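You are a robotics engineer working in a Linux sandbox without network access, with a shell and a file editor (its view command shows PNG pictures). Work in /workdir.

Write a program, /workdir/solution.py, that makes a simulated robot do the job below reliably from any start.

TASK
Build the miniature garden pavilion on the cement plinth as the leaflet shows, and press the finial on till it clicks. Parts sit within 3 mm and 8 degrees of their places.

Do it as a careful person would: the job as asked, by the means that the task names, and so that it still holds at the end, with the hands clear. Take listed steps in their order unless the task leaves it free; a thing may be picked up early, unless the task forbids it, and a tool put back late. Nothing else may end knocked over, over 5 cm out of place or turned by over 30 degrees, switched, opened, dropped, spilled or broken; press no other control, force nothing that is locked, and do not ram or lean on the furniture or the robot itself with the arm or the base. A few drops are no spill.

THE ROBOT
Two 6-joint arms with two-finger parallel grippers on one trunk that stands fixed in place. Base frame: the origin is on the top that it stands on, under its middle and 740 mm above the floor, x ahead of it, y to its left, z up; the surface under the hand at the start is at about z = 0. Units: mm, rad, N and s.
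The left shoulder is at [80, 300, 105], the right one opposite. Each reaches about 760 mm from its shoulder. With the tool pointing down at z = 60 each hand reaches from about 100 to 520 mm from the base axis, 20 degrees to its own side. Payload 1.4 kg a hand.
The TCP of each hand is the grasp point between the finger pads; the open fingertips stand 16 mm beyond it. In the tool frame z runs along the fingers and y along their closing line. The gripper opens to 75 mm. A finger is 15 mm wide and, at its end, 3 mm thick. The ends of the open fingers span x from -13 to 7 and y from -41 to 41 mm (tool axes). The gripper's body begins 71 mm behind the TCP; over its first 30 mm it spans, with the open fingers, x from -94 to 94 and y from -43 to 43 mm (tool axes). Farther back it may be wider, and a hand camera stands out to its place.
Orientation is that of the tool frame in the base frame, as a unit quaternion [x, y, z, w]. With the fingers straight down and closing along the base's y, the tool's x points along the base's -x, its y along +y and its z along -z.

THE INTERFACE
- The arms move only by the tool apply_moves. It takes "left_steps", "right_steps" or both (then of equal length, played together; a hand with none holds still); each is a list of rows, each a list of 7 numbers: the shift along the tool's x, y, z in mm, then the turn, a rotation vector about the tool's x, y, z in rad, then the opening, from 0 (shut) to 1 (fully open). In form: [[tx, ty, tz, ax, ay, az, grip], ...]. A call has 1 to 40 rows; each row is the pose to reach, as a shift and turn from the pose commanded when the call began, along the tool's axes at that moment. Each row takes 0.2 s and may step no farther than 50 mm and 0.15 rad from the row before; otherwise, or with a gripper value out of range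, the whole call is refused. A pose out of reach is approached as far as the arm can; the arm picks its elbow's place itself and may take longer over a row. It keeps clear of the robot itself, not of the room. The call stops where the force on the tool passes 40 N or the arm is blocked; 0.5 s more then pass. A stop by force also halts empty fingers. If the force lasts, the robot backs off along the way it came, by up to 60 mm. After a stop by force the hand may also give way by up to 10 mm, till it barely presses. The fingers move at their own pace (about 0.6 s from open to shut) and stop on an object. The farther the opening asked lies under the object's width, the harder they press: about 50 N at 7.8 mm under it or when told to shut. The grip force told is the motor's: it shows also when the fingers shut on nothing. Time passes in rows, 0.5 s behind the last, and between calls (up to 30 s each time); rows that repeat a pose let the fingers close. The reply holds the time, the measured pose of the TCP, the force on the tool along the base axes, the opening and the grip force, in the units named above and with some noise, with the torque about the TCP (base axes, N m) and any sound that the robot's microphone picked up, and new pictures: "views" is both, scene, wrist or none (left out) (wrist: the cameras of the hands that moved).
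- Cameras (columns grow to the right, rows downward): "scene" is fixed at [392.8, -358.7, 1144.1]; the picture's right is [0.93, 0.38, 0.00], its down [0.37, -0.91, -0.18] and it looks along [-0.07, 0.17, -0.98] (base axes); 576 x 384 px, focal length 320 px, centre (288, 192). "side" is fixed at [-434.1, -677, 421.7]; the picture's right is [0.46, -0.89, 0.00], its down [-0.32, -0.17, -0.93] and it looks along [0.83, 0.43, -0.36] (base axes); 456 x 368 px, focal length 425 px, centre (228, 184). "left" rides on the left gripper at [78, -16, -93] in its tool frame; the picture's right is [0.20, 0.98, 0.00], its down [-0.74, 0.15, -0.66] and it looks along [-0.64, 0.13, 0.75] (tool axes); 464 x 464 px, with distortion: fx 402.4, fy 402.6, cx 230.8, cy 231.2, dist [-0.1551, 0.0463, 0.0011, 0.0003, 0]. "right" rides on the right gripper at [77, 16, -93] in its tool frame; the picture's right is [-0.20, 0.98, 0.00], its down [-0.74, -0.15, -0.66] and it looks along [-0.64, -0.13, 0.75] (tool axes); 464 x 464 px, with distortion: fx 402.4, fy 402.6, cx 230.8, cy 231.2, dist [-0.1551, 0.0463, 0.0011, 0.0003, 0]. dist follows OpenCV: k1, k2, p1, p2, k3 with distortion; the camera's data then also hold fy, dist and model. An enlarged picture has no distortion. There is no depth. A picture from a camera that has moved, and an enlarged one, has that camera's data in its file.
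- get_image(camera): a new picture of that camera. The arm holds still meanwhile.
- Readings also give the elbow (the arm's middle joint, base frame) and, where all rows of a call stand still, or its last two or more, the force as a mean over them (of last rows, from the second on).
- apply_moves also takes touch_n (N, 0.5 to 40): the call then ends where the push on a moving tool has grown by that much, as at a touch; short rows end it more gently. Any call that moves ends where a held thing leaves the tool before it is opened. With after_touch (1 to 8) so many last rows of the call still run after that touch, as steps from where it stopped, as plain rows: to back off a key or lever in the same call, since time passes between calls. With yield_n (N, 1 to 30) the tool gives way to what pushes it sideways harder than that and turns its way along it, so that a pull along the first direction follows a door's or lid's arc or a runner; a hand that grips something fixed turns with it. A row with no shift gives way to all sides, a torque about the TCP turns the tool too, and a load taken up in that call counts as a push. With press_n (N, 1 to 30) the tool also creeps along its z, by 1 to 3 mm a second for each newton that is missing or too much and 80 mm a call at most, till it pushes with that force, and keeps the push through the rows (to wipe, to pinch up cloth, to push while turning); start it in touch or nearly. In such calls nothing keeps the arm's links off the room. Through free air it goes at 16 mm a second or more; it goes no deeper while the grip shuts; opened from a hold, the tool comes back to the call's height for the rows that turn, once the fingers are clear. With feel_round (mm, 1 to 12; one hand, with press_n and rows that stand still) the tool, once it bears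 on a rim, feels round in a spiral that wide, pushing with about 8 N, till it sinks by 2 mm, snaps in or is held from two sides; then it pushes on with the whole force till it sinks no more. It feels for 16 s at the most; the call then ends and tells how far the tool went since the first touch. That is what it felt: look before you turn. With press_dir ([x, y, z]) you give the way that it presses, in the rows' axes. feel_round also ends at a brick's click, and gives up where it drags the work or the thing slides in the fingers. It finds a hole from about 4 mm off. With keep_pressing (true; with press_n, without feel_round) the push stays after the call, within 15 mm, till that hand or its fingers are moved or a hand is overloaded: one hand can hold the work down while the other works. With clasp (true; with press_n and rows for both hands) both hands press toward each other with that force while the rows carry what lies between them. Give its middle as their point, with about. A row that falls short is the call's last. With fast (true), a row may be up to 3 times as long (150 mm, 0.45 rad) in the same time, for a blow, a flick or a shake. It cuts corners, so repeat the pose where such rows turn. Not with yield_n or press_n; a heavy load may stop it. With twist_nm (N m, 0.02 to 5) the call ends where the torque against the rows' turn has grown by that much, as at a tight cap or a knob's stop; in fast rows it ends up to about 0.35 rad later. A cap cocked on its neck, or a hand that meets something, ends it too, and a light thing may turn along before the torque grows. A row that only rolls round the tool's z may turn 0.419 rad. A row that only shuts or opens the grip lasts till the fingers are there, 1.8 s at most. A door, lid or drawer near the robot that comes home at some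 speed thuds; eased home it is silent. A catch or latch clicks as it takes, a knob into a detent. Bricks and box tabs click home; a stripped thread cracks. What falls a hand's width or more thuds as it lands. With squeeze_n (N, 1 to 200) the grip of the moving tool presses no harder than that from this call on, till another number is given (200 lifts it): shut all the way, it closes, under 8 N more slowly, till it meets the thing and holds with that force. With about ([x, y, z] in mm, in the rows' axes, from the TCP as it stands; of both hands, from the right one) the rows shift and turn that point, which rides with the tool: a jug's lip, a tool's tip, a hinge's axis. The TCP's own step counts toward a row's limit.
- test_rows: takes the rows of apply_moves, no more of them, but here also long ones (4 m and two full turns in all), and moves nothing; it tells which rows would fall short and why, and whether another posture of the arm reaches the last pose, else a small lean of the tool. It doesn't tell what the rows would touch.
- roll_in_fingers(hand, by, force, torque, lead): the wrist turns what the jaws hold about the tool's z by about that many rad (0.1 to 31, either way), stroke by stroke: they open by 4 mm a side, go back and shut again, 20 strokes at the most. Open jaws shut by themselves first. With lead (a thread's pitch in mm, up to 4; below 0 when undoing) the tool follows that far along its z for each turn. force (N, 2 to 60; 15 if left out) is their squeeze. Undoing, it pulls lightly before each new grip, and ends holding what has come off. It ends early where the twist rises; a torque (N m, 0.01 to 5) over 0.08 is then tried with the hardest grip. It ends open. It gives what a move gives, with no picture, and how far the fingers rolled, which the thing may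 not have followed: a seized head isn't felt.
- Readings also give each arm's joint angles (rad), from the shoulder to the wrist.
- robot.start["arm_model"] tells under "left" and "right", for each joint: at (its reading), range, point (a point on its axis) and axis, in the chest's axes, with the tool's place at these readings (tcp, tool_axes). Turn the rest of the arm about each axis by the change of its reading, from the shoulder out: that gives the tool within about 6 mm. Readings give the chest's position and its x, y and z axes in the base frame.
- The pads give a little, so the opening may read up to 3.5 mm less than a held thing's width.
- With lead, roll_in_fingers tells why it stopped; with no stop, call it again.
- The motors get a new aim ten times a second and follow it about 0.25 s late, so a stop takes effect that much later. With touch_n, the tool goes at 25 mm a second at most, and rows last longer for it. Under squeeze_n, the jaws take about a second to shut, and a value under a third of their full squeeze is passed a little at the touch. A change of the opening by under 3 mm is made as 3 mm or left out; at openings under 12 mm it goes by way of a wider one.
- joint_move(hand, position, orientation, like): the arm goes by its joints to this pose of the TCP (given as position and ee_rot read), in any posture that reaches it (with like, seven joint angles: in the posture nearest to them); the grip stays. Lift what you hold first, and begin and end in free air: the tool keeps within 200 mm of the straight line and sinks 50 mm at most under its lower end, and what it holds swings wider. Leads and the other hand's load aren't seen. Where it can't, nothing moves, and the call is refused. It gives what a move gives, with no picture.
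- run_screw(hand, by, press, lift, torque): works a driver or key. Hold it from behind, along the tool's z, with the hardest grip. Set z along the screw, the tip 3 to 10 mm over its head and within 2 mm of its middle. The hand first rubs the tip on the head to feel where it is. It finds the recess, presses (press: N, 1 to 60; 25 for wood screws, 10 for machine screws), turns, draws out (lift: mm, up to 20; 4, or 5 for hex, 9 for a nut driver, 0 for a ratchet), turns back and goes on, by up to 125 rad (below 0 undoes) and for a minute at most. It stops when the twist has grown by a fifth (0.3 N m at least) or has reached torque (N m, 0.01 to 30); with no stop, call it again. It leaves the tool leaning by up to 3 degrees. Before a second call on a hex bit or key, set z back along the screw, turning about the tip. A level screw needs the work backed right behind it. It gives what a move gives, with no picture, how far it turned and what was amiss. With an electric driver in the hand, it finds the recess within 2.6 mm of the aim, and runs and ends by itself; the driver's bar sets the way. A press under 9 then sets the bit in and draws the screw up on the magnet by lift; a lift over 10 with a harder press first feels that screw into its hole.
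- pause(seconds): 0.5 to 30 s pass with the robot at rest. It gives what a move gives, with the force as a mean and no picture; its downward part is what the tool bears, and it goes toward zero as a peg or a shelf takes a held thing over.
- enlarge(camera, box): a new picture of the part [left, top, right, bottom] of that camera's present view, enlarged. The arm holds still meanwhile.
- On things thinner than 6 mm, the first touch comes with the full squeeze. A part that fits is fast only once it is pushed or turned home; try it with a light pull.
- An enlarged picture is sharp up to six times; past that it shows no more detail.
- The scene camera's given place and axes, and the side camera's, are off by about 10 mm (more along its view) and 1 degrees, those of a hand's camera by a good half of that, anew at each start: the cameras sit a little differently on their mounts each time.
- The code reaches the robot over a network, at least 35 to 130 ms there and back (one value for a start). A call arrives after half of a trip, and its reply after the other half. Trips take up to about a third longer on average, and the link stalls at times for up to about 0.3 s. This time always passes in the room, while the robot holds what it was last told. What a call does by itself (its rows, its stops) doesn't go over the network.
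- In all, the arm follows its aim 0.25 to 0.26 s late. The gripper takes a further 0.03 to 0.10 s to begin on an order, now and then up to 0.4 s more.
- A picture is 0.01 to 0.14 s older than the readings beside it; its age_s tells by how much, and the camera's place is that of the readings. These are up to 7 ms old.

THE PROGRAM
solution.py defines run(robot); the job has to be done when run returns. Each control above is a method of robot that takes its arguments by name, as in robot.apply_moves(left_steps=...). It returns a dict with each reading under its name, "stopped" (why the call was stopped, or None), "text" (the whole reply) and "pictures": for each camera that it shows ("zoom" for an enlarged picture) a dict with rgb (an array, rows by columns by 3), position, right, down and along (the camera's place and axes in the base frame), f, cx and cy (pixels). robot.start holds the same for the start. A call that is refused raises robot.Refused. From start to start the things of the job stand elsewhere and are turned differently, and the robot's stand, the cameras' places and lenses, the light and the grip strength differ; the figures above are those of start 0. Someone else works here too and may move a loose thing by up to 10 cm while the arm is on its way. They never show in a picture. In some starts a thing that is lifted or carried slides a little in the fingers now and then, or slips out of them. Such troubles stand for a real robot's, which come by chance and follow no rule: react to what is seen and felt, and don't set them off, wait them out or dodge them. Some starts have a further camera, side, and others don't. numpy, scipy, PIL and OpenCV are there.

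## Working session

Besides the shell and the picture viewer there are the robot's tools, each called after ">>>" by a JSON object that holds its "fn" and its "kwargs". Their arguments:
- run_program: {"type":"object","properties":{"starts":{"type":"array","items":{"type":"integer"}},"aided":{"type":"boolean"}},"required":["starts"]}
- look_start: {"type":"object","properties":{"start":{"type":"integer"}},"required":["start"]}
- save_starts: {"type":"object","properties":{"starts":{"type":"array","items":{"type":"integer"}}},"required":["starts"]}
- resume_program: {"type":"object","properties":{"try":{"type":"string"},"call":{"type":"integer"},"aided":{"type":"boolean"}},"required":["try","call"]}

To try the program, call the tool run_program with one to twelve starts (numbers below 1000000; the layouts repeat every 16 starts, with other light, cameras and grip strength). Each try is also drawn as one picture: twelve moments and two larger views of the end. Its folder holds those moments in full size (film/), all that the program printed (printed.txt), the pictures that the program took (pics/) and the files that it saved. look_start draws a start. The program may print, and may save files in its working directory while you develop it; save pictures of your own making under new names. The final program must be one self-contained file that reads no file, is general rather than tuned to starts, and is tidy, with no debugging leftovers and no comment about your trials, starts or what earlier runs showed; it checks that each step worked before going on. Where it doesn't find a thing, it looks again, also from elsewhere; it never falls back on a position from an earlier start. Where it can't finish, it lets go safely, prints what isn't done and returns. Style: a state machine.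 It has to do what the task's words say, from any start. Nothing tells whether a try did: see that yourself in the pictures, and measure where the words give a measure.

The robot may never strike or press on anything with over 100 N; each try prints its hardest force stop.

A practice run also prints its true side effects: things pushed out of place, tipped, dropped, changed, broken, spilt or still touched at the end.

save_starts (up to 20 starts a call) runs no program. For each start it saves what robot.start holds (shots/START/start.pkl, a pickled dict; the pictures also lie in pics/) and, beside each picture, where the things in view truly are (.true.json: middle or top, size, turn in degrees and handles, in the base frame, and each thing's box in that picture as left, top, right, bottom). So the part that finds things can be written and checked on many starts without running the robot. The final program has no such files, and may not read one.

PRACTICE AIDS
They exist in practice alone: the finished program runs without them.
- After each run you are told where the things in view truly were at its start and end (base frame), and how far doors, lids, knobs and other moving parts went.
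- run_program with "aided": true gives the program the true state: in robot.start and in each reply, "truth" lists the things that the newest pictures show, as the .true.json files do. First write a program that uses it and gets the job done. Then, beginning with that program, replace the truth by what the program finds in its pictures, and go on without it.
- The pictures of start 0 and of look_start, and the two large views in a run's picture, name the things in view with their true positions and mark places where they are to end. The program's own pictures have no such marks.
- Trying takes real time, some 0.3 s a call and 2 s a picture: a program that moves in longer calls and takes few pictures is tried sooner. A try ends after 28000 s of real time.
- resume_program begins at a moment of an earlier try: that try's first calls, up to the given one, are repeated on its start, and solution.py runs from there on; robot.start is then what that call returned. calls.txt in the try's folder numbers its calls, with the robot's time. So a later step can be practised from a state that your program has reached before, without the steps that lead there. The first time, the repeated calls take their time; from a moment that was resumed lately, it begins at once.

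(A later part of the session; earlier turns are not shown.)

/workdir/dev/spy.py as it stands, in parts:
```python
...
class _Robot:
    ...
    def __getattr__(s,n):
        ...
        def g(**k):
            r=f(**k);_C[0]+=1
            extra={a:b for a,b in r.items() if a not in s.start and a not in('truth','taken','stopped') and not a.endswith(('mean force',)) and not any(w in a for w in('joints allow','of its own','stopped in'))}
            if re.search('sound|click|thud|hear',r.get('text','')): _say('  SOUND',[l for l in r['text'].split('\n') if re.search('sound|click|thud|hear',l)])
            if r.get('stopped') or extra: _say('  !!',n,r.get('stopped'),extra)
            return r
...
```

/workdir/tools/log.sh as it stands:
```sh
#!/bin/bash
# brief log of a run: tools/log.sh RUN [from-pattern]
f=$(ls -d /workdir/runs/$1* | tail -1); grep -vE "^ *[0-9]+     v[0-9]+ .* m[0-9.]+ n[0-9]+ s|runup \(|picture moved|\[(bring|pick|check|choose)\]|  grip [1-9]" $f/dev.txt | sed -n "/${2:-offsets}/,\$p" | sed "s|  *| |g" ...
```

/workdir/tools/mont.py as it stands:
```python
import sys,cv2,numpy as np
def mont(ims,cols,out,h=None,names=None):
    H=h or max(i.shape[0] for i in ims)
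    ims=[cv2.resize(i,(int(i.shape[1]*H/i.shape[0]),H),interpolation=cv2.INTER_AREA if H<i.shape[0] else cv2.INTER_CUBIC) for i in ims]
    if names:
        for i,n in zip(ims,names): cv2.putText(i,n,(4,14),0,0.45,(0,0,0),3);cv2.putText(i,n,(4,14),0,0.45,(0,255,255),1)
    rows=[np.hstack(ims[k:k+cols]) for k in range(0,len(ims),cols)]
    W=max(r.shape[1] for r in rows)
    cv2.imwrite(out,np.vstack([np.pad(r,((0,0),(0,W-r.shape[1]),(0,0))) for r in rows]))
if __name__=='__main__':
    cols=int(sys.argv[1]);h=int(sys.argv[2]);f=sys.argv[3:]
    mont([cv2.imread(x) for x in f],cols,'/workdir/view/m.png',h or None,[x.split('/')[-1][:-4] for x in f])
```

>>> {"fn": "run_program", "kwargs": {"starts": [32,42,41,34]}}

```text
start 32: the program ran to its end; ended at 1935 s after 1194 calls; force stops 0; side effects: none; picture: runs/025_start32/film.png
truly, at the start (base frame, mm): cement plinth middle [510.0, -194.0, 15.0], turned -82.0 degrees; step block middle [376.0, -632.0, 10.0], turned 25.0 degrees; miniature table middle [354.0, -449.0, 19.0], turned 28.0 degrees; drum stool middle [397.0, -544.0, 13.0], turned -108.0 degrees; drum stool middle [521.0, -589.0, 13.0], turned 21.0 degrees; grooved post middle [255.0, 179.0, 56.0], turned -117.0 degrees; grooved post middle [227.0, 126.0, 56.0], turned -117.0 degrees; grooved post middle [200.0, 73.0, 56.0], turned -117.0 degrees; grooved post middle [172.0, 19.0, 56.0], turned -117.0 degrees; low railing middle [283.0, 125.0, 22.0], turned -117.0 degrees; low railing middle [232.0, 27.0, 22.0], turned -117.0 degrees; lattice screen middle [295.0, 57.0, 41.0], turned -117.0 degrees; beam frame middle [262.0, -192.0, 6.0], turned 44.0 degrees; large roof middle [589.0, -449.0, 32.0], turned -143.0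 degrees; small roof middle [125.0, -453.0, 25.0], turned 103.0 degrees; finial middle [319.0, -377.0, 7.0], turned -143.0 degrees
truly, at the end (base frame, mm): cement plinth middle [475.0, -202.0, 15.0], turned -103.0 degrees; step block middle [405.0, -187.0, 17.0], turned -103.0 degrees; miniature table middle [493.0, -207.0, 37.0], turned 37.0 degrees; drum stool middle [482.0, -175.0, 31.0], turned -78.0 degrees; drum stool middle [470.0, -231.0, 31.0], turned 46.0 degrees; grooved post middle [429.0, -243.0, 68.0], turned 167.0 degrees; grooved post middle [452.0, -145.0, 68.0], turned 167.0 degrees; grooved post middle [527.0, -265.0, 68.0], turned 167.0 degrees; grooved post middle [549.0, -168.0, 68.0], turned 167.0 degrees; low railing middle [478.0, -254.0, 46.0], turned 167.0 degrees; low railing middle [500.0, -157.0, 46.0], turned 167.0 degrees; lattice screen middle [538.0, -216.0, 65.0], turned -103.0 degrees; beam frame middle [489.0, -205.0, 116.0], turned -103.0 degrees; large roof middle [490.0, -204.0, 146.0], turned -103.0 degrees; small roof middle [527.0, -213.0, 183.0], turned 78.0 degrees; finial middle [513.0, -207.0, 206.0], turned 180.0 degrees
The step block is in its place.
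The drum stool is in its place.
The drum stool is in its place.
The miniature table is in its place.
The grooved post is in its place.
The grooved post is in its place.
The grooved post is in its place.
The grooved post is in its place.
The lattice screen is in its place.
The low railing is in its place.
The low railing is in its place.
pick: the beam frame is not where it was
The beam frame is in its place.
The large roof is in its place.
The small roof is in its place.
check: the finial is not to be seen in its place
Not found: finial
Not found: finial
Not found: finial
Not found: finial
Not put in place: finial

start 42: the program ran to its end; ended at 1147 s after 657 calls; force stops 0; side effects: none; picture: runs/025_start42/film.png
truly, at the start (base frame, mm): cement plinth middle [495.0, 204.0, 15.0], turned 179.0 degrees; step block middle [286.0, 204.0, 10.0], turned -126.0 degrees; miniature table middle [368.0, 269.0, 19.0], turned 80.0 degrees; drum stool middle [210.0, 125.0, 13.0], turned -75.0 degrees; grooved post middle [165.0, 543.0, 56.0], turned -97.0 degrees; grooved post middle [158.0, 483.0, 56.0], turned -97.0 degrees; grooved post middle [151.0, 424.0, 56.0], turned -97.0 degrees; grooved post middle [144.0, 364.0, 56.0], turned -97.0 degrees; low railing middle [211.0, 502.0, 22.0], turned -97.0 degrees; low railing middle [198.0, 393.0, 22.0], turned -97.0 degrees; lattice screen middle [246.0, 443.0, 41.0], turned -97.0 degrees; beam frame middle [369.0, 429.0, 6.0], turned -17.0 degrees; large roof middle [466.0, -31.0, 32.0], turned 32.0 degrees; small roof middle [122.0, 142.0, 25.0], turned -148.0 degrees; finial middle [310.0, 75.0, 7.0], turned -40.0 degrees; parts holder middle [199.0, 448.0, 9.0], turned -97.0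 degrees
truly, at the end (base frame, mm): cement plinth middle [472.0, 207.0, 15.0], turned -174.0 degrees; step block middle [465.0, 278.0, 17.0], turned -174.0 degrees; miniature table middle [473.0, 188.0, 37.0], turned 139.0 degrees; drum stool middle [443.0, 204.0, 31.0], turned 15.0 degrees; grooved post middle [528.0, 147.0, 68.0], turned -174.0 degrees; grooved post middle [429.0, 138.0, 68.0], turned -174.0 degrees; grooved post middle [518.0, 247.0, 68.0], turned -174.0 degrees; grooved post middle [418.0, 237.0, 68.0], turned -175.0 degrees; low railing middle [533.0, 209.0, 46.0], turned 97.0 degrees; low railing middle [523.0, 197.0, 46.0], turned 96.0 degrees; lattice screen middle [479.0, 143.0, 65.0], turned -175.0 degrees; beam frame middle [369.0, 429.0, 6.0], turned -17.0 degrees; large roof middle [466.0, -31.0, 32.0], turned 32.0 degrees; small roof middle [122.0, 142.0, 25.0], turned -148.0 degrees; finial middle [310.0, 75.0, 7.0], turned -40.0 degrees
The step block is in its place.
The drum stool is in its place.
The drum stool is in its place.
The miniature table is in its place.
The grooved post is in its place.
The grooved post is in its place.
The grooved post is in its place.
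The grooved post is in its place.
The lattice screen is in its place.
check: the low railing sits 5.3 mm off its place
check: the low railing sits 4.7 mm off its place
pick: the low railing is not where it was
pick: the low railing is not where it was
pick: the low railing is not where it was
pick: the low railing is not where it was
pick: the low railing is not where it was
Not put in place: low railing, low railing, beam frame, large roof, small roof, finial

start 41: the program ran to its end; ended at 1059 s after 734 calls; force stops 0; side effects: none; picture: runs/025_start41/film.png
truly, at the start (base frame, mm): cement plinth middle [416.0, -223.0, 15.0], turned 85.0 degrees; step block middle [231.0, -293.0, 10.0], turned 1.0 degrees; miniature table middle [244.0, -209.0, 19.0], turned 102.0 degrees; drum stool middle [499.0, -475.0, 13.0], turned 4.0 degrees; drum stool middle [507.0, -550.0, 13.0], turned -53.0 degrees; grooved post middle [109.0, 77.0, 56.0], turned -58.0 degrees; grooved post middle [141.0, 26.0, 56.0], turned -58.0 degrees; grooved post middle [172.0, -25.0, 56.0], turned -58.0 degrees; grooved post middle [204.0, -76.0, 56.0], turned -58.0 degrees; low railing middle [170.0, 73.0, 22.0], turned -58.0 degrees; low railing middle [228.0, -20.0, 22.0], turned -58.0 degrees; lattice screen middle [234.0, 49.0, 41.0], turned -58.0 degrees; beam frame middle [424.0, -24.0, 6.0], turned -73.0 degrees; large roof middle [341.0, -474.0, 32.0], turned -16.0 degrees; small roof middle [177.0, -534.0, 25.0], turned 76.0 degrees; finial middle [613.0, -528.0, 7.0], turned -117.0 degrees
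truly, at the end (base frame, mm): cement plinth middle [416.0, -223.0, 15.0], turned 85.0 degrees; step block middle [487.0, -229.0, 17.0], turned 85.0 degrees; drum stool middle [412.0, -253.0, 31.0], turned 33.0 degrees; drum stool middle [418.0, -194.0, 31.0], turned 41.0 degrees; grooved post middle [347.0, -267.0, 68.0], turned 175.0 degrees; grooved post middle [356.0, -167.0, 68.0], turned 175.0 degrees; grooved post middle [456.0, -176.0, 68.0], turned -95.0 degrees; grooved post middle [447.0, -276.0, 68.0], turned -95.0 degrees; low railing middle [397.0, -271.0, 46.0], turned 175.0 degrees; low railing middle [406.0, -172.0, 46.0], turned 175.0 degrees; lattice screen middle [352.0, -217.0, 65.0], turned -95.0 degrees; beam frame middle [402.0, -221.0, 116.0], turned -95.0 degrees; large roof middle [402.0, -221.0, 146.0], turned -5.0 degrees; small roof middle [403.0, -221.0, 196.0], turned 175.0 degrees; finial middle [403.0, -221.0, 225.0], turned 174.0 degrees
The step block is in its place.
The drum stool is in its place.
The miniature table is in its place.
The drum stool is in its place.
The grooved post is in its place.
The grooved post is in its place.
The grooved post is in its place.
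The grooved post is in its place.
The lattice screen is in its place.
The low railing is in its place.
The low railing is in its place.
The beam frame is in its place.
The large roof is in its place.
The small roof is in its place.
check: the finial has not clicked on
The finial is in its place.
The pavilion is built, and the finial has clicked on.

start 34: the program ran to its end; ended at 1158 s after 692 calls; force stops 0; side effects: hut beam is still touched; picture: runs/025_start34/film.png
truly, at the start (base frame, mm): cement plinth middle [370.0, -185.0, 15.0], turned -95.0 degrees; step block middle [106.0, -116.0, 10.0], turned -173.0 degrees; miniature table middle [214.0, -366.0, 19.0], turned -117.0 degrees; drum stool middle [218.0, -241.0, 13.0], turned 117.0 degrees; drum stool middle [476.0, -627.0, 13.0], turned -148.0 degrees; grooved post middle [259.0, 132.0, 56.0], turned -92.0 degrees; grooved post middle [257.0, 72.0, 56.0], turned -92.0 degrees; grooved post middle [256.0, 12.0, 56.0], turned -92.0 degrees; grooved post middle [254.0, -48.0, 56.0], turned -92.0 degrees; low railing middle [308.0, 96.0, 22.0], turned -92.0 degrees; low railing middle [305.0, -14.0, 22.0], turned -92.0 degrees; lattice screen middle [348.0, 40.0, 41.0], turned -92.0 degrees; beam frame middle [456.0, 96.0, 6.0], turned 168.0 degrees; large roof middle [592.0, -422.0, 32.0], turned 15.0 degrees; small roof middle [321.0, -388.0, 25.0], turned -162.0 degrees; finial middle [90.0, -554.0, 7.0], turned 118.0 degrees
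truly, at the end (base frame, mm): cement plinth middle [370.0, -185.0, 15.0], turned -95.0 degrees; step block middle [298.0, -178.0, 17.0], turned -95.0 degrees; miniature table middle [389.0, -187.0, 37.0], turned -114.0 degrees; drum stool middle [368.0, -214.0, 31.0], turned 152.0 degrees; drum stool middle [373.0, -157.0, 31.0], turned -17.0 degrees; grooved post middle [331.0, -231.0, 68.0], turned 175.0 degrees; grooved post middle [340.0, -132.0, 68.0], turned 175.0 degrees; grooved post middle [439.0, -141.0, 68.0], turned 175.0 degrees; grooved post middle [431.0, -240.0, 68.0], turned 175.0 degrees; low railing middle [381.0, -236.0, 46.0], turned 175.0 degrees; low railing middle [390.0, -136.0, 46.0], turned 175.0 degrees; lattice screen middle [435.0, -191.0, 65.0], turned -95.0 degrees; beam frame middle [259.0, 346.0, 523.0], turned -93.0 degrees; large roof middle [592.0, -422.0, 32.0], turned 15.0 degrees; small roof middle [321.0, -388.0, 25.0], turned -162.0 degrees; finial middle [90.0, -554.0, 7.0], turned 118.0 degrees
The step block is in its place.
The drum stool is in its place.
The drum stool is in its place.
The miniature table is in its place.
The grooved post is in its place.
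The grooved post is in its place.
The grooved post is in its place.
The grooved post is in its place.
The lattice screen is in its place.
The low railing is in its place.
The low railing is in its place.
check: the beam frame sits 2.9 mm off its place
withdraw: the beam frame does not go into its place
survey: there is no free way for the left arm
survey: there is no free way for the left arm
survey: there is no free way for the left arm
survey: there is no free way for the left arm
survey: there is no free way for the left arm
survey: there is no free way for the left arm
survey: there is no free way for the left arm
survey: there is no free way for the left arm
survey: there is no free way for the left arm
survey: there is no free way for the left arm
Not put in place: beam frame, large roof, small roof, finial
```

```bash
cd /workdir && tools/log.sh 025_start32 judge_plinth 150 | head -50; echo ......; tools/log.sh 025_start32 "errand small roof" 150 | head -50
```

```text
 198 [judge_plinth] t=349 call=230
 227 plinth (0.0 0.0 0.0 0.0 0.0 0.0) goal (3.4 -33.8 0.0 0.0 -0.0 -23.0) ('right', '(50.0 65.0 34.0)', '(30.2 -39.8 0.0)', 160)
 227 [hook] t=349 call=230
 233 grip 0 0.0
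 239 [pull] t=390 call=241
 240 strive (-4.8 -4.0 1.0) F(4.7 0.0 7.7)
 240 strive (-8.8 -6.6 1.0) F(6.1 1.5 5.5)
 241 strive (-12.7 -7.4 0.9) F(5.8 2.2 4.0)
 242 strive (-15.4 -10.5 0.9) F(9.1 3.6 2.7)
 242 strive (-12.7 -8.9 0.6) F(10.4 4.6 1.9)
 243 strive (-3.9 -3.0 -0.2) F(9.4 4.0 1.2)
 244 strive (8.8 6.7 -0.3) F(8.6 2.4 2.0)
 244 strive (4.5 2.3 -0.5) F(7.8 1.9 3.8)
 245 strive (0.5 -1.6 -0.5) F(6.8 1.9 3.1)
 246 strive (-0.1 -1.9 -0.7) F(8.2 4.1 3.4)
 247 strive (0.0 -1.7 -0.5) F(7.1 2.7 1.5)
 247 strive (0.0 -1.5 -0.5) F(5.6 2.9 2.3)
 248 strive (0.1 -1.4 -0.4) F(6.0 3.3 2.2)
 251 [judge_plinth] t=415 call=259
 254 plinth (14.5 -28.6 0.1 -0.0 -0.0 -11.8) goal (3.4 -33.8 0.0 0.0 -0.0 -23.0) ('right', '(50.0 -35.0 34.0)', '(-23.8 3.3 -0.0)', 160)
 254 [hook] t=415 call=259
 255 grip 0 0.0
 258 [pull] t=425 call=264
 259 strive (0.0 4.6 0.1) F(-1.3 -1.3 5.2)
 260 strive (-0.0 7.6 0.0) F(-1.1 -2.2 3.7)
 261 strive (-0.1 12.1 0.4) F(-0.8 -4.8 3.0)
 262 strive (0.1 16.7 0.3) F(-3.5 -7.6 2.7)
 262 strive (1.4 10.0 0.4) F(-3.3 -8.6 2.5)
 263 strive (1.6 9.7 0.5) F(-2.8 -8.2 3.2)
 264 strive (2.2 1.1 0.4) F(-3.6 -8.6 3.8)
 265 strive (2.2 1.1 0.4) F(-3.8 -9.3 4.2)
 268 [judge_plinth] t=445 call=278
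 272 plinth (-2.7 -25.4 0.1 -0.0 -0.0 -15.8) goal (3.4 -33.8 0.0 0.0 -0.0 -23.0) ('right', '(50.0 65.0 34.0)', '(14.5 -19.1 0.0)', 160)
 272 [hook] t=445 call=278
 273 grip 0 0.0
 279 [pull] t=463 call=289
 280 strive (-4.9 -3.2 0.9) F(2.4 0.4 6.5)
 281 strive (-8.8 -6.7 0.5) F(2.0 1.5 5.4)
 282 strive (-12.0 -5.7 0.6) F(5.7 1.7 3.5)
 282 strive (-14.5 -9.2 0.7) F(6.9 3.5 2.1)
 283 strive (-3.3 -1.9 1.5) F(6.7 3.0 1.5)
 286 strive (-3.2 -1.9 1.3) F(6.8 2.0 0.8)
 286 strive (-3.1 -1.9 1.4) F(8.8 2.7 1.8)
 287 strive (-2.9 -1.7 1.3) F(8.7 1.6 -0.5)
 290 [judge_plinth] t=482 call=303
 294 plinth (3.4 -36.4 0.1 -0.0 -0.0 -20.7) goal (3.4 -33.8 0.0 0.0 -0.0 -23.0) None
 296 errand grooved post right tilt 30 hold (0.0 0.0 76.0) cost 7.9 drop 0 place (-50.0 50.0 18.0)
 303 around (-0.3 0.6 -0.0 0.2 0.3 -0.0) runups 0
 304 grip 0 15.3
 320 hover ->dip call=327 (-0.7 0.5 0.9 0.2 0.3 0.1) F(-0.9 -0.6 0.4) runups 3 miss 0.9
......
 713 errand small roof right tilt 30 hold (0.0 0.0 35.0) cost 8.6 drop 0 place (0.0 0.0 171.5)
 721 around (-0.1 -0.1 0.9 -0.1 0.0 -0.2) runups 2
 723 grip 0 14.6
 741 hover ->dip call=741 (-0.1 -0.4 2.2 -0.0 -0.0 0.2) F(-1.8 -0.1 0.3) runups 3 miss 0.5
 743 dip ->sink call=743 (-0.0 -0.6 -6.6 -0.6 0.8 0.1) F(-3.5 -0.8 -0.4) 
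 747 sink ->release call=745 (1.1 0.0 -6.9 -0.2 -0.1 0.2) F(3.9 0.4 4.0) 
 752 >> The small roof is in its place.
 752 checked (0.3 0.4 0.4 -0.6 0.2 0.2) at (480.3 -206.4 196.3)
 752 errand finial right tilt 60 hold (0.0 0.0 10.0) cost 10.4 drop 0 place (0.0 0.0 211.5)
 755 find finial True (309.8 -379.0 7.0) yaw -143 lean 97
 771 around (1.9 1.7 -0.5 -0.3 0.2 -0.4) runups 5
 772 grip 0 13.7
 797 hover ->dip call=791 (-0.7 -1.0 0.8 -0.0 -0.3 0.0) F(-0.3 -2.0 0.8) runups 4 miss 1.0
 802 dip ->seek call=794 (0.8 -1.1 0.3 -0.3 -0.6 -0.2) F(-2.9 -1.1 2.5) 
 811 !! apply_moves None {'the right tool went since the first touch': [7.3, -2.1, -0.4]}
 812 v275 small roof False m0.30 n153 (0.93 0.73)
 812 seek ->withdraw call=796 (12.2 0.1 -0.3 1.9 -6.7 -1.5) F(1.5 0.9 8.0) 
 816 v276 small roof False m0.33 n109 (0.88 0.89)
 821 v277 small roof False m0.49 n196 (0.98 0.84)
 824 v278 small roof False m0.45 n195 (0.98 0.75)
 827 v279 small roof False m0.23 n183 (1.00 0.78)
 839 hover ->dip call=820 (-0.4 -0.7 3.8 0.4 -0.7 -0.1) F(0.1 -1.5 1.3) runups 7 miss 0.6
 844 dip ->seek call=823 (-1.2 -0.7 -0.1 -0.5 -1.1 -0.8) F(-1.6 -1.3 2.6) 
 857 !! apply_moves stopped in row 5 (right hand): it sank and bears again, or is held from two sides; the commanded pose is now the measured one {'th
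 857 v285 small roof False m0.17 n228 (0.73 0.95)
 857 v285 finial False m0.60 n21 (0.42 0.15)
 857 seek ->sink call=825 (19.5 2.7 -15.0 1.3 -7.2 -3.2) F(1.7 -0.2 0.4) 
 871 v287 small roof False m0.52 n223 (0.78 0.92)
 871 sink ->withdraw call=829 (5.0 3.1 -2.4 1.2 -2.1 0.1) F(2.7 0.2 3.7) 
 875 v288 small roof False m0.26 n122 (0.93 0.61)
 877 v289 small roof False m0.20 n231 (0.82 0.64)
 880 v290 small roof False m0.22 n229 (0.81 0.64)
 883 v291 small roof False m0.21 n231 (0.81 0.62)
 886 v292 small roof False m0.20 n230 (0.82 0.63)
 886 hover ->dip call=844 (-0.3 -0.5 3.4 0.2 -0.4 0.1) F(-0.8 -0.2 0.9) runups 4 miss 0.5
 888 v293 small roof False m0.19 n222 (0.80 0.67)
 888 dip ->sink call=846 (0.5 0.5 -6.7 -0.6 0.8 0.1) F(-1.6 -0.4 0.3) 
 890 v294 small roof False m0.23 n214 (0.78 0.73)
 890 sink ->press call=848 (1.0 1.2 -16.4 -0.5 0.6 0.1) F(3.4 1.7 1.2) 
 890 [press] t=1339 call=848
 906 !! apply_moves stopped in row 3 (right hand): the arm was blocked (hand on something outside); the commanded pose is now the measured one {'stops
 907 !! apply_moves None {'stops so far': 1}
 909 !! apply_moves None {'stops so far': 1}
 910 !! apply_moves None {'stops so far': 1}
 911 v295 finial False m0.14 n50 (0.93 0.29)
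 912 !! apply_moves None {'stops so far': 1}
 913 v296 plinth None m0.54 n8 (0.00 0.00)
 913 v296 finial False m0.00 n24 (0.91 0.01)
 914 !! apply_moves None {'stops so far': 1}
 914 v297 finial False m-0.00 n35 (0.91 0.02)
```

```bash
cd /workdir && tools/log.sh 025_start41 "errand small roof" 150 | head -60
```

```text
 543 errand small roof right tilt 30 hold (0.0 0.0 35.0) cost 7.5 drop 0 place (0.0 0.0 171.5)
 552 around (0.5 1.6 0.8 -0.2 -0.0 0.0) runups 2
 553 grip 0 14.7
 565 hover ->dip call=591 (0.1 -0.4 1.1 0.6 0.0 0.3) F(0.6 -0.9 1.5) runups 2 miss 0.4
 568 dip ->sink call=594 (-0.6 1.3 -6.9 -0.6 -0.5 0.3) F(-2.6 0.1 1.3) 
 571 sink ->release call=596 (-0.9 1.7 -7.3 0.3 -0.1 0.2) F(1.9 0.6 3.8) 
 574 >> The small roof is in its place.
 574 checked (1.6 -0.0 -0.1 0.4 0.0 0.7) at (412.0 -217.6 195.9)
 576 errand finial right tilt 30 hold (-0.4 0.0 13.4) cost 18.4 drop 0.0 place None
 579 find finial True (625.6 -524.8 7.0) yaw -117 lean 97
 585 around (-1.0 1.0 -1.0 -0.2 -0.4 -0.1) runups 2
 586 grip 0 26.4
 587 [set_down] t=895 call=617
 594 errand finial right tilt 90 hold (0.0 0.0 10.0) cost 10.7 drop 0 place (0.0 0.0 211.5)
 597 find finial True (342.9 -441.3 6.9) yaw -79 lean 97
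 600 around (0.4 0.2 -0.9 0.1 -0.3 0.0) runups 0
 601 grip 0 13.7
 611 hover ->dip call=642 (-0.3 -0.5 1.3 0.1 -0.4 0.1) F(-0.3 -1.2 1.1) runups 1 miss 0.5
 613 dip ->sink call=644 (1.4 -0.4 -6.5 -0.0 0.6 0.1) F(-0.7 -0.7 1.3) 
 621 sink ->press call=648 (1.8 -0.3 -6.4 0.0 -1.5 -0.2) F(-1.2 -0.6 2.6) 
 621 [press] t=944 call=648
 628 !! apply_moves stopped in row 3 (right hand): the arm was blocked; the commanded pose is now the measured one {'stops so far': 1}
 629 !! apply_moves None {'stops so far': 1}
 629 !! apply_moves None {'stops so far': 1}
 630 !! apply_moves None {'stops so far': 1}
 631 >> check: the finial has not clicked on
 631 [recover] t=955 call=657
 631 !! apply_moves None {'stops so far': 1}
 632 !! apply_moves None {'stops so far': 1}
 632 !! apply_moves None {'stops so far': 1}
 632 [survey] t=960 call=660
 633 !! apply_moves None {'stops so far': 1}
 634 !! apply_moves None {'stops so far': 1}
 636 !! apply_moves None {'stops so far': 1}
 641 errand finial right tilt 40 hold (0.0 0.0 10.0) cost 7.4 drop 0 place (0.0 0.0 211.5)
 643 !! apply_moves None {'stops so far': 1}
 643 !! joint_move None {'stops so far': 1}
 643 !! apply_moves None {'stops so far': 1}
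 645 !! apply_moves None {'stops so far': 1}
 646 !! apply_moves None {'stops so far': 1}
 647 !! apply_moves None {'stops so far': 1}
 648 !! apply_moves None {'stops so far': 1}
 649 !! apply_moves None {'stops so far': 1}
 650 !! apply_moves None {'stops so far': 1}
 651 !! apply_moves None {'stops so far': 1}
 652 !! apply_moves None {'stops so far': 1}
 652 !! apply_moves None {'stops so far': 1}
 653 around (1.2 -0.7 1.4 0.1 0.1 0.0) runups 3
 653 !! apply_moves None {'stops so far': 1}
 654 !! apply_moves None {'stops so far': 1}
 654 grip 0 13.7
 656 !! apply_moves None {'stops so far': 1}
 658 !! apply_moves None {'stops so far': 1}
 660 !! apply_moves None {'stops so far': 1}
 661 !! apply_moves None {'stops so far': 1}
 663 !! apply_moves None {'stops so far': 1}
 664 !! apply_moves None {'stops so far': 1}
 666 !! apply_moves None {'stops so far': 1}
 667 !! apply_moves None {'stops so far': 1}
 668 !! apply_moves None {'stops so far': 1}
```

```bash
cd /workdir && sed -i "s/a not in('truth','taken','stopped')/a not in('truth','taken','stopped','stops so far')/" dev/spy.py && sed -i 's/|picture moved|/|picture moved|None \\{.stops so far.: [0-9]+\\}|/' tools/log.sh && tools/log.sh 025_start41 "^ *654" 200 | tail -22; sed -n '648,660p' runs/025_start41/calls.txt | cut -c1-220; tail -30 runs/025_start41/calls.txt | cut -c1-150
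```

```text
 654 grip 0 13.7
 675 hover ->dip call=714 (-1.2 0.7 1.9 -0.2 -0.1 -0.2) F(0.2 -0.2 1.2) runups 5 miss 0.7
 679 dip ->sink call=717 (2.4 -1.4 -2.8 -0.0 0.2 0.2) F(-3.0 0.0 -0.1) 
 683 sink ->press call=719 (1.8 -0.3 -8.2 -0.4 -0.2 0.3) F(2.6 0.4 4.6) 
 683 [press] t=1036 call=719
 694 SOUND ['heard: snap']
 694 !! apply_moves None {'heard': 'snap', 'stops so far': 1}
 702 >> The finial is in its place.
 702 checked (0.9 -0.7 -0.2 -0.4 0.2 0.0) at (412.0 -217.9 224.8)
 702 [put_away] t=1054 call=733
 703 [report] t=1059 call=734
 703 >> The pavilion is built, and the finial has clicked on.
 703 END 734 calls 1 tries
648 943.7 s enlarge
649 945.0 s apply_moves
650 946.2 s apply_moves
651 947.4 s apply_moves
652 948.5 s apply_moves
653 950.2 s apply_moves
654 951.1 s apply_moves
655 952.5 s apply_moves
656 955.1 s apply_moves
657 955.2 s enlarge
658 956.4 s apply_moves
659 957.6 s apply_moves
660 959.8 s apply_moves
705 1017.7 s enlarge
706 1019.4 s apply_moves
707 1021.8 s apply_moves
708 1021.8 s enlarge
709 1023.3 s apply_moves
710 1025.5 s apply_moves
711 1025.5 s enlarge
712 1027.1 s apply_moves
713 1029.5 s apply_moves
714 1029.5 s enlarge
715 1031.5 s apply_moves
716 1033.3 s apply_moves
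717 1033.3 s enlarge
718 1036.5 s apply_moves
719 1036.5 s enlarge
720 1037.7 s apply_moves
721 1039.0 s apply_moves
722 1040.2 s apply_moves
723 1041.3 s apply_moves
724 1042.5 s apply_moves
725 1043.7 s apply_moves
726 1044.8 s apply_moves
727 1046.0 s apply_moves
728 1047.3 s apply_moves
729 1048.5 s apply_moves
730 1049.5 s apply_moves
731 1050.8 s apply_moves
732 1053.6 s apply_moves
733 1053.7 s enlarge
734 1059.1 s apply_moves
```

```bash
cd /workdir && tools/log.sh 025_start42 "errand lattice" 170 | head -60
```

```text
 450 errand lattice screen left tilt 30 hold (0.0 0.0 58.0) cost 6.6 drop 0 place (0.0 50.0 30.0)
 457 around (1.0 -0.6 1.0 0.1 0.8 -0.2) runups 1
 458 grip 0 3.1
 475 hover ->dip call=443 (0.3 0.5 1.6 -0.1 -0.2 0.1) F(0.9 0.3 1.7) runups 3 miss 0.7
 477 dip ->sink call=445 (-0.3 0.6 -7.5 0.4 0.7 0.0) F(-2.0 1.3 -0.5) 
 487 sink ->release call=448 (-0.0 0.2 -80.4 0.1 0.1 -0.1) F(2.3 -0.9 4.1) 
 491 >> The lattice screen is in its place.
 491 checked (0.0 -0.1 -0.3 0.2 0.0 0.1) at (472.2 151.9 64.8)
 493 errand low railing left tilt 40 hold (26.0 0.0 25.0) cost 9.3 drop 0 place (-50.0 0.0 30.0)
 503 around (-0.2 1.1 0.3 0.0 0.2 -0.4) runups 2
 504 grip 0 3.1
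 522 hover ->dip call=479 (-0.1 -0.3 3.4 0.5 -0.0 0.1) F(-4.1 0.5 -3.1) runups 2 miss 0.3
 526 dip ->seek call=482 (-0.5 0.5 -0.6 0.1 0.3 0.7) F(-4.6 0.4 0.8) 
 534 !! apply_moves stopped in row 5 (left hand): it sank and bears again, or is held from two sides; the commanded pose is now the measured one {'the left tool went sinc
 535 seek ->sink call=484 (5.6 0.5 -76.8 -2.4 2.8 0.5) F(-0.5 0.2 2.5) 
 540 sink ->release call=486 (7.4 0.6 -79.7 0.4 -1.0 1.1) F(5.1 -1.0 2.5) 
 550 >> check: the low railing sits 5.3 mm off its place
 550 [recover] t=856 call=495
 551 [survey] t=860 call=498
 561 errand low railing left tilt 50 hold (26.0 0.0 25.0) cost 13.2 drop 0 place (-50.0 0.0 30.0)
 571 around (1.3 1.0 0.8 -0.1 0.7 -0.2) runups 1
 572 grip 0 3.1
 587 v186 grooved post None m0.33 n52 (0.11 0.88)
 590 v187 grooved post None m0.29 n52 (0.11 0.86)
 597 v189 grooved post None m0.37 n48 (0.11 0.75)
 601 v190 grooved post None m0.32 n55 (0.12 0.89)
 601 hover ->dip call=545 (-0.4 0.4 1.3 0.7 0.2 0.1) F(-2.5 -0.5 -1.2) runups 5 miss 0.7
 604 v191 grooved post None m0.34 n55 (0.12 0.89)
 604 dip ->seek call=548 (-0.3 0.5 -1.1 0.2 0.4 -0.2) F(-2.8 -0.4 -0.4) 
 610 !! apply_moves stopped in row 5 (left hand): it sank and bears again, or is held from two sides; the commanded pose is now the measured one {'the left tool went sinc
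 611 seek ->sink call=550 (-3.6 7.4 -9.4 4.1 2.2 -1.0) F(-0.4 -0.7 2.5) 
 621 v193 low railing None m0.27 n44 (0.05 0.00)
 627 v194 grooved post None m0.07 n30 (0.12 1.00)
 627 sink ->release call=555 (4.4 15.0 -72.1 3.1 -1.3 -1.5) F(2.4 -0.1 6.4) 
 636 >> check: the low railing sits 4.7 mm off its place
 636 [recover] t=977 call=562
 638 [survey] t=982 call=565
 648 errand low railing left tilt 40 hold (26.0 0.0 21.0) cost 12.8 drop 0 place (-50.0 0.0 30.0)
 653 >> pick: the low railing is not where it was
 653 [recover] t=1011 call=582
 654 [survey] t=1014 call=584
 664 errand low railing left tilt 40 hold (26.0 0.0 21.0) cost 15.8 drop 0 place (-50.0 0.0 30.0)
 669 >> pick: the low railing is not where it was
 669 [recover] t=1043 call=600
 670 [survey] t=1046 call=602
 681 errand low railing left tilt 40 hold (26.0 0.0 21.0) cost 18.8 drop 0 place (-50.0 0.0 30.0)
 685 >> pick: the low railing is not where it was
 685 [recover] t=1075 call=618
 686 [survey] t=1078 call=620
 697 errand low railing left tilt 50 hold (26.0 0.0 25.0) cost 21.2 drop 15 place (-50.0 0.0 30.0)
 701 >> pick: the low railing is not where it was
 701 [recover] t=1106 call=636
 702 [survey] t=1109 call=638
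 711 errand low railing left tilt 30 hold (26.0 0.0 21.0) cost 22.7 drop 15 place (-50.0 0.0 30.0)
 716 >> pick: the low railing is not where it was
 716 [recover] t=1138 call=654
 717 [put_away] t=1142 call=656
 719 [report] t=1147 call=657
 719 >> Not put in place: low railing, low railing, beam frame, large roof, small roof, finial
 719 END 657 calls 14 tries
```

```bash
cd /workdir && tools/log.sh 025_start34 "errand beam" 170 | head -64
```

```text
 471 errand beam frame right tilt 20 hold (0.0 -50.5 9.5) cost 7.8 drop 0 place (0.0 0.0 110.0)
 479 around (0.5 -1.6 1.1 0.2 0.2 0.1) runups 2
 480 grip 0 16.1
 495 v182 plinth None m0.68 n17 (0.00 0.00)
 502 hover ->dip call=506 (-0.6 -0.1 2.9 0.4 -0.4 0.1) F(0.0 -0.7 0.9) runups 5 miss 0.7
 506 dip ->seek call=509 (5.2 2.9 -1.3 0.7 -1.2 0.5) F(-1.4 -0.5 2.6) 
 522 !! apply_moves None {'the right tool went since the first touch': [3.6, -3.0, -4.7]}
 523 v186 grooved post None m0.32 n33 (0.06 0.80)
 523 seek ->sink call=511 (8.1 0.4 -7.7 0.7 0.4 2.8) F(-3.1 1.4 8.3) 
 527 v187 plinth None m0.24 n28 (0.00 0.00)
 528 sink ->release call=513 (4.0 1.0 -8.5 0.7 -0.4 0.5) F(1.5 -0.4 10.7) 
 532 >> check: the beam frame sits 2.9 mm off its place
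 532 [recover] t=827 call=517
 533 [survey] t=832 call=520
 543 errand beam frame left tilt 50 hold (0.0 -50.5 6.0) cost 7.4 drop 0 place (0.0 0.0 110.0)
 551 around (1.1 0.8 -0.1 0.0 0.3 -0.5) runups 0
 552 grip 0 16.1
 567 hover ->dip call=558 (0.4 -0.1 4.8 0.3 -0.2 -0.2) F(-2.9 3.2 -1.8) runups 3 miss 0.7
 570 dip ->seek call=561 (0.4 0.3 0.3 0.3 0.2 -0.3) F(-1.5 3.1 -0.5) 
 586 !! apply_moves None {'the left tool went since the first touch': [-3.2, -7.1, -4.9]}
 587 seek ->withdraw call=563 (9.2 4.5 1.6 6.5 -4.3 -1.2) F(1.9 -3.1 8.9) 
 590 v202 grooved post None m0.10 n8 (0.00 0.00)
 603 hover ->dip call=578 (-0.3 -1.0 3.1 0.1 0.0 0.0) F(-2.9 5.1 -2.5) runups 4 miss 1.0
 606 dip ->seek call=581 (2.3 0.7 0.7 0.3 0.1 -0.3) F(-1.6 3.2 0.2) 
 611 !! apply_moves stopped in row 5 (left hand): it sank and bears again, or is held from two sides; the commanded pose is now the measured one {'the left tool went sinc
 612 seek ->sink call=583 (30.2 9.6 -2.9 6.2 -12.7 -2.8) F(-0.1 0.7 1.4) 
 627 sink ->withdraw call=588 (3.7 4.1 3.0 1.7 -1.8 -0.3) F(1.4 -1.5 5.6) 
 641 hover ->dip call=603 (-0.0 -0.5 0.5 -0.2 0.0 0.3) F(1.2 -1.1 0.3) runups 4 miss 0.8
 644 dip ->seek call=606 (0.1 -0.8 -0.4 0.1 0.1 0.0) F(0.0 0.9 0.4) 
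 663 !! apply_moves None {'the left tool went since the first touch': [0.7, -0.9, -1.4]}
 664 v217 beam frame False m0.24 n239 (0.49 0.68)
 664 seek ->sink call=608 (4.8 2.5 -5.6 4.0 -6.4 -1.1) F(-0.8 -1.5 7.1) 
 672 v218 plinth None m0.58 n14 (0.00 0.00)
 672 v218 grooved post False m0.12 n202 (0.74 1.00)
 673 v218 beam frame False m0.26 n249 (0.54 0.75)
 677 v219 beam frame False m0.30 n245 (0.50 0.74)
 677 sink ->withdraw call=612 (5.3 7.4 -2.7 2.7 -2.6 -0.8) F(1.0 -2.0 10.5) 
 681 v220 beam frame False m0.30 n252 (0.54 0.71)
 685 v221 grooved post None m0.34 n74 (0.19 1.00)
 686 v221 beam frame False m0.28 n246 (0.55 0.75)
 689 v222 beam frame False m0.28 n249 (0.55 0.74)
 692 v223 beam frame False m0.27 n245 (0.53 0.73)
 696 v224 beam frame False m0.28 n245 (0.55 0.73)
 699 v225 beam frame False m0.28 n249 (0.56 0.74)
 703 v226 beam frame False m0.28 n244 (0.55 0.75)
 703 hover ->dip call=633 (0.7 -0.2 6.5 0.5 -0.3 -0.2) F(1.0 0.0 1.9) runups 6 miss 1.1
 706 v227 beam frame False m0.31 n252 (0.54 0.70)
 706 dip ->seek call=636 (7.1 2.4 5.2 1.4 -1.8 -1.1) F(-2.6 2.3 2.5) 
 713 !! apply_moves stopped in row 5 (left hand): it sank and bears again, or is held from two sides; the commanded pose is now the measured one {'the left tool went sinc
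 714 v228 beam frame False m0.10 n230 (0.40 0.94)
 714 seek ->withdraw call=638 (15.6 5.5 0.7 4.0 -6.6 -3.0) F(-0.8 1.4 2.0) 
 716 v229 grooved post False m0.55 n153 (0.33 0.68)
 716 v229 beam frame False m0.09 n244 (0.56 0.71)
 720 v230 beam frame False m0.34 n242 (0.56 0.67)
 724 v231 beam frame False m0.36 n243 (0.55 0.62)
 728 v232 beam frame False m0.31 n242 (0.55 0.66)
 728 hover ->dip call=650 (-0.1 0.1 3.7 0.1 0.1 0.4) F(-3.5 3.6 -2.7) runups 3 miss 0.7
 731 v233 beam frame False m0.33 n240 (0.54 0.67)
 731 dip ->seek call=653 (2.8 1.7 3.8 0.7 -0.1 -0.1) F(-1.7 3.4 0.3) 
 748 !! apply_moves stopped in row 5 (left hand): it sank and bears again, or is held from two sides; the commanded pose is now the measured one {'the left tool went sinc
 749 v234 beam frame False m0.26 n219 (0.48 0.70)
 749 seek ->sink call=655 (20.7 16.1 -20.4 15.1 -6.1 -1.6) F(-0.3 0.7 0.4) 
 769 v235 beam frame False m0.31 n255 (0.56 0.51)
 774 v236 beam frame False m0.33 n250 (0.55 0.51)
```

```bash
cd /workdir && grep -E "^ *(49[0-9]|50[0-9]|52[0-9]|53[0-2]) " runs/025_start34/dev.txt | grep -E "v18[3-9]|v190" | sed 's|  *| |g' | cut -c1-110; python3 tools/mont.py 3 560 runs/025_start34/v18{4,5,8}.jpg runs/025_start34/v{200,201}.jpg runs/025_start34/r201.jpg
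```

```text
 499 v183 grooved post m0.76 n32 s0 (0.1 0.1 -0.2 0.0 0.1 -0.0)
 499 v183 grooved post m0.68 n104 s0 (-0.1 0.2 -0.3 -0.2 -0.0 0.1)
 499 v183 grooved post m0.71 n29 s0 (0.1 -0.2 0.0 0.0 0.0 -0.1)
 499 v183 beam frame m0.82 n376 s0 (-0.1 -0.0 0.0 0.0 -0.0 0.0)
 502 v184 grooved post m0.79 n33 s0 (-0.3 0.2 -0.2 0.1 0.0 0.0)
 502 v184 grooved post m0.71 n105 s0 (-0.4 0.3 -0.0 0.2 0.1 0.2)
 502 v184 grooved post m0.72 n26 s0 (0.1 -0.2 0.0 -0.0 0.0 -0.1)
 502 v184 beam frame m0.83 n376 s0 (-0.1 -0.0 0.0 0.0 -0.0 0.0)
 506 v185 grooved post m0.79 n36 s1 (-0.2 0.3 0.7 -1.7 -1.6 -0.1)
 506 v185 grooved post m0.68 n107 s2 (-0.1 0.4 1.2 -2.5 -1.8 0.1)
 506 v185 beam frame m0.82 n374 s1 (-0.1 -0.0 0.1 0.0 -0.0 -0.0)
 523 v186 grooved post None m0.32 n33 (0.06 0.80)
 523 v186 grooved post m0.57 n99 s2 (0.6 1.0 -0.3 -2.1 1.4 0.6)
 523 v186 grooved post m0.76 n17 s1 (0.5 -0.2 0.0 -0.0 -0.0 -0.1)
 523 v186 beam frame m0.82 n375 s0 (-0.1 0.1 0.7 0.8 -0.1 0.2)
 527 v187 plinth None m0.24 n28 (0.00 0.00)
 528 v187 grooved post m0.81 n31 s1 (-0.7 0.5 -0.3 1.8 1.4 0.3)
 528 v187 grooved post m0.64 n74 s3 (-0.1 0.2 0.4 1.1 1.2 -0.2)
 528 v187 grooved post m0.76 n25 s1 (0.1 -0.1 -0.0 0.0 1.0 -1.7)
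 528 v187 beam frame m0.82 n365 s0 (0.0 -0.0 -0.0 -0.0 0.0 0.0)
 531 v188 plinth m0.76 n35 s1 (-1.4 5.5 0.0 0.0 -0.0 1.7)
 532 v188 beam frame m0.71 n322 s16 (-4.1 -1.2 -0.3 0.4 -0.3 0.4)
```

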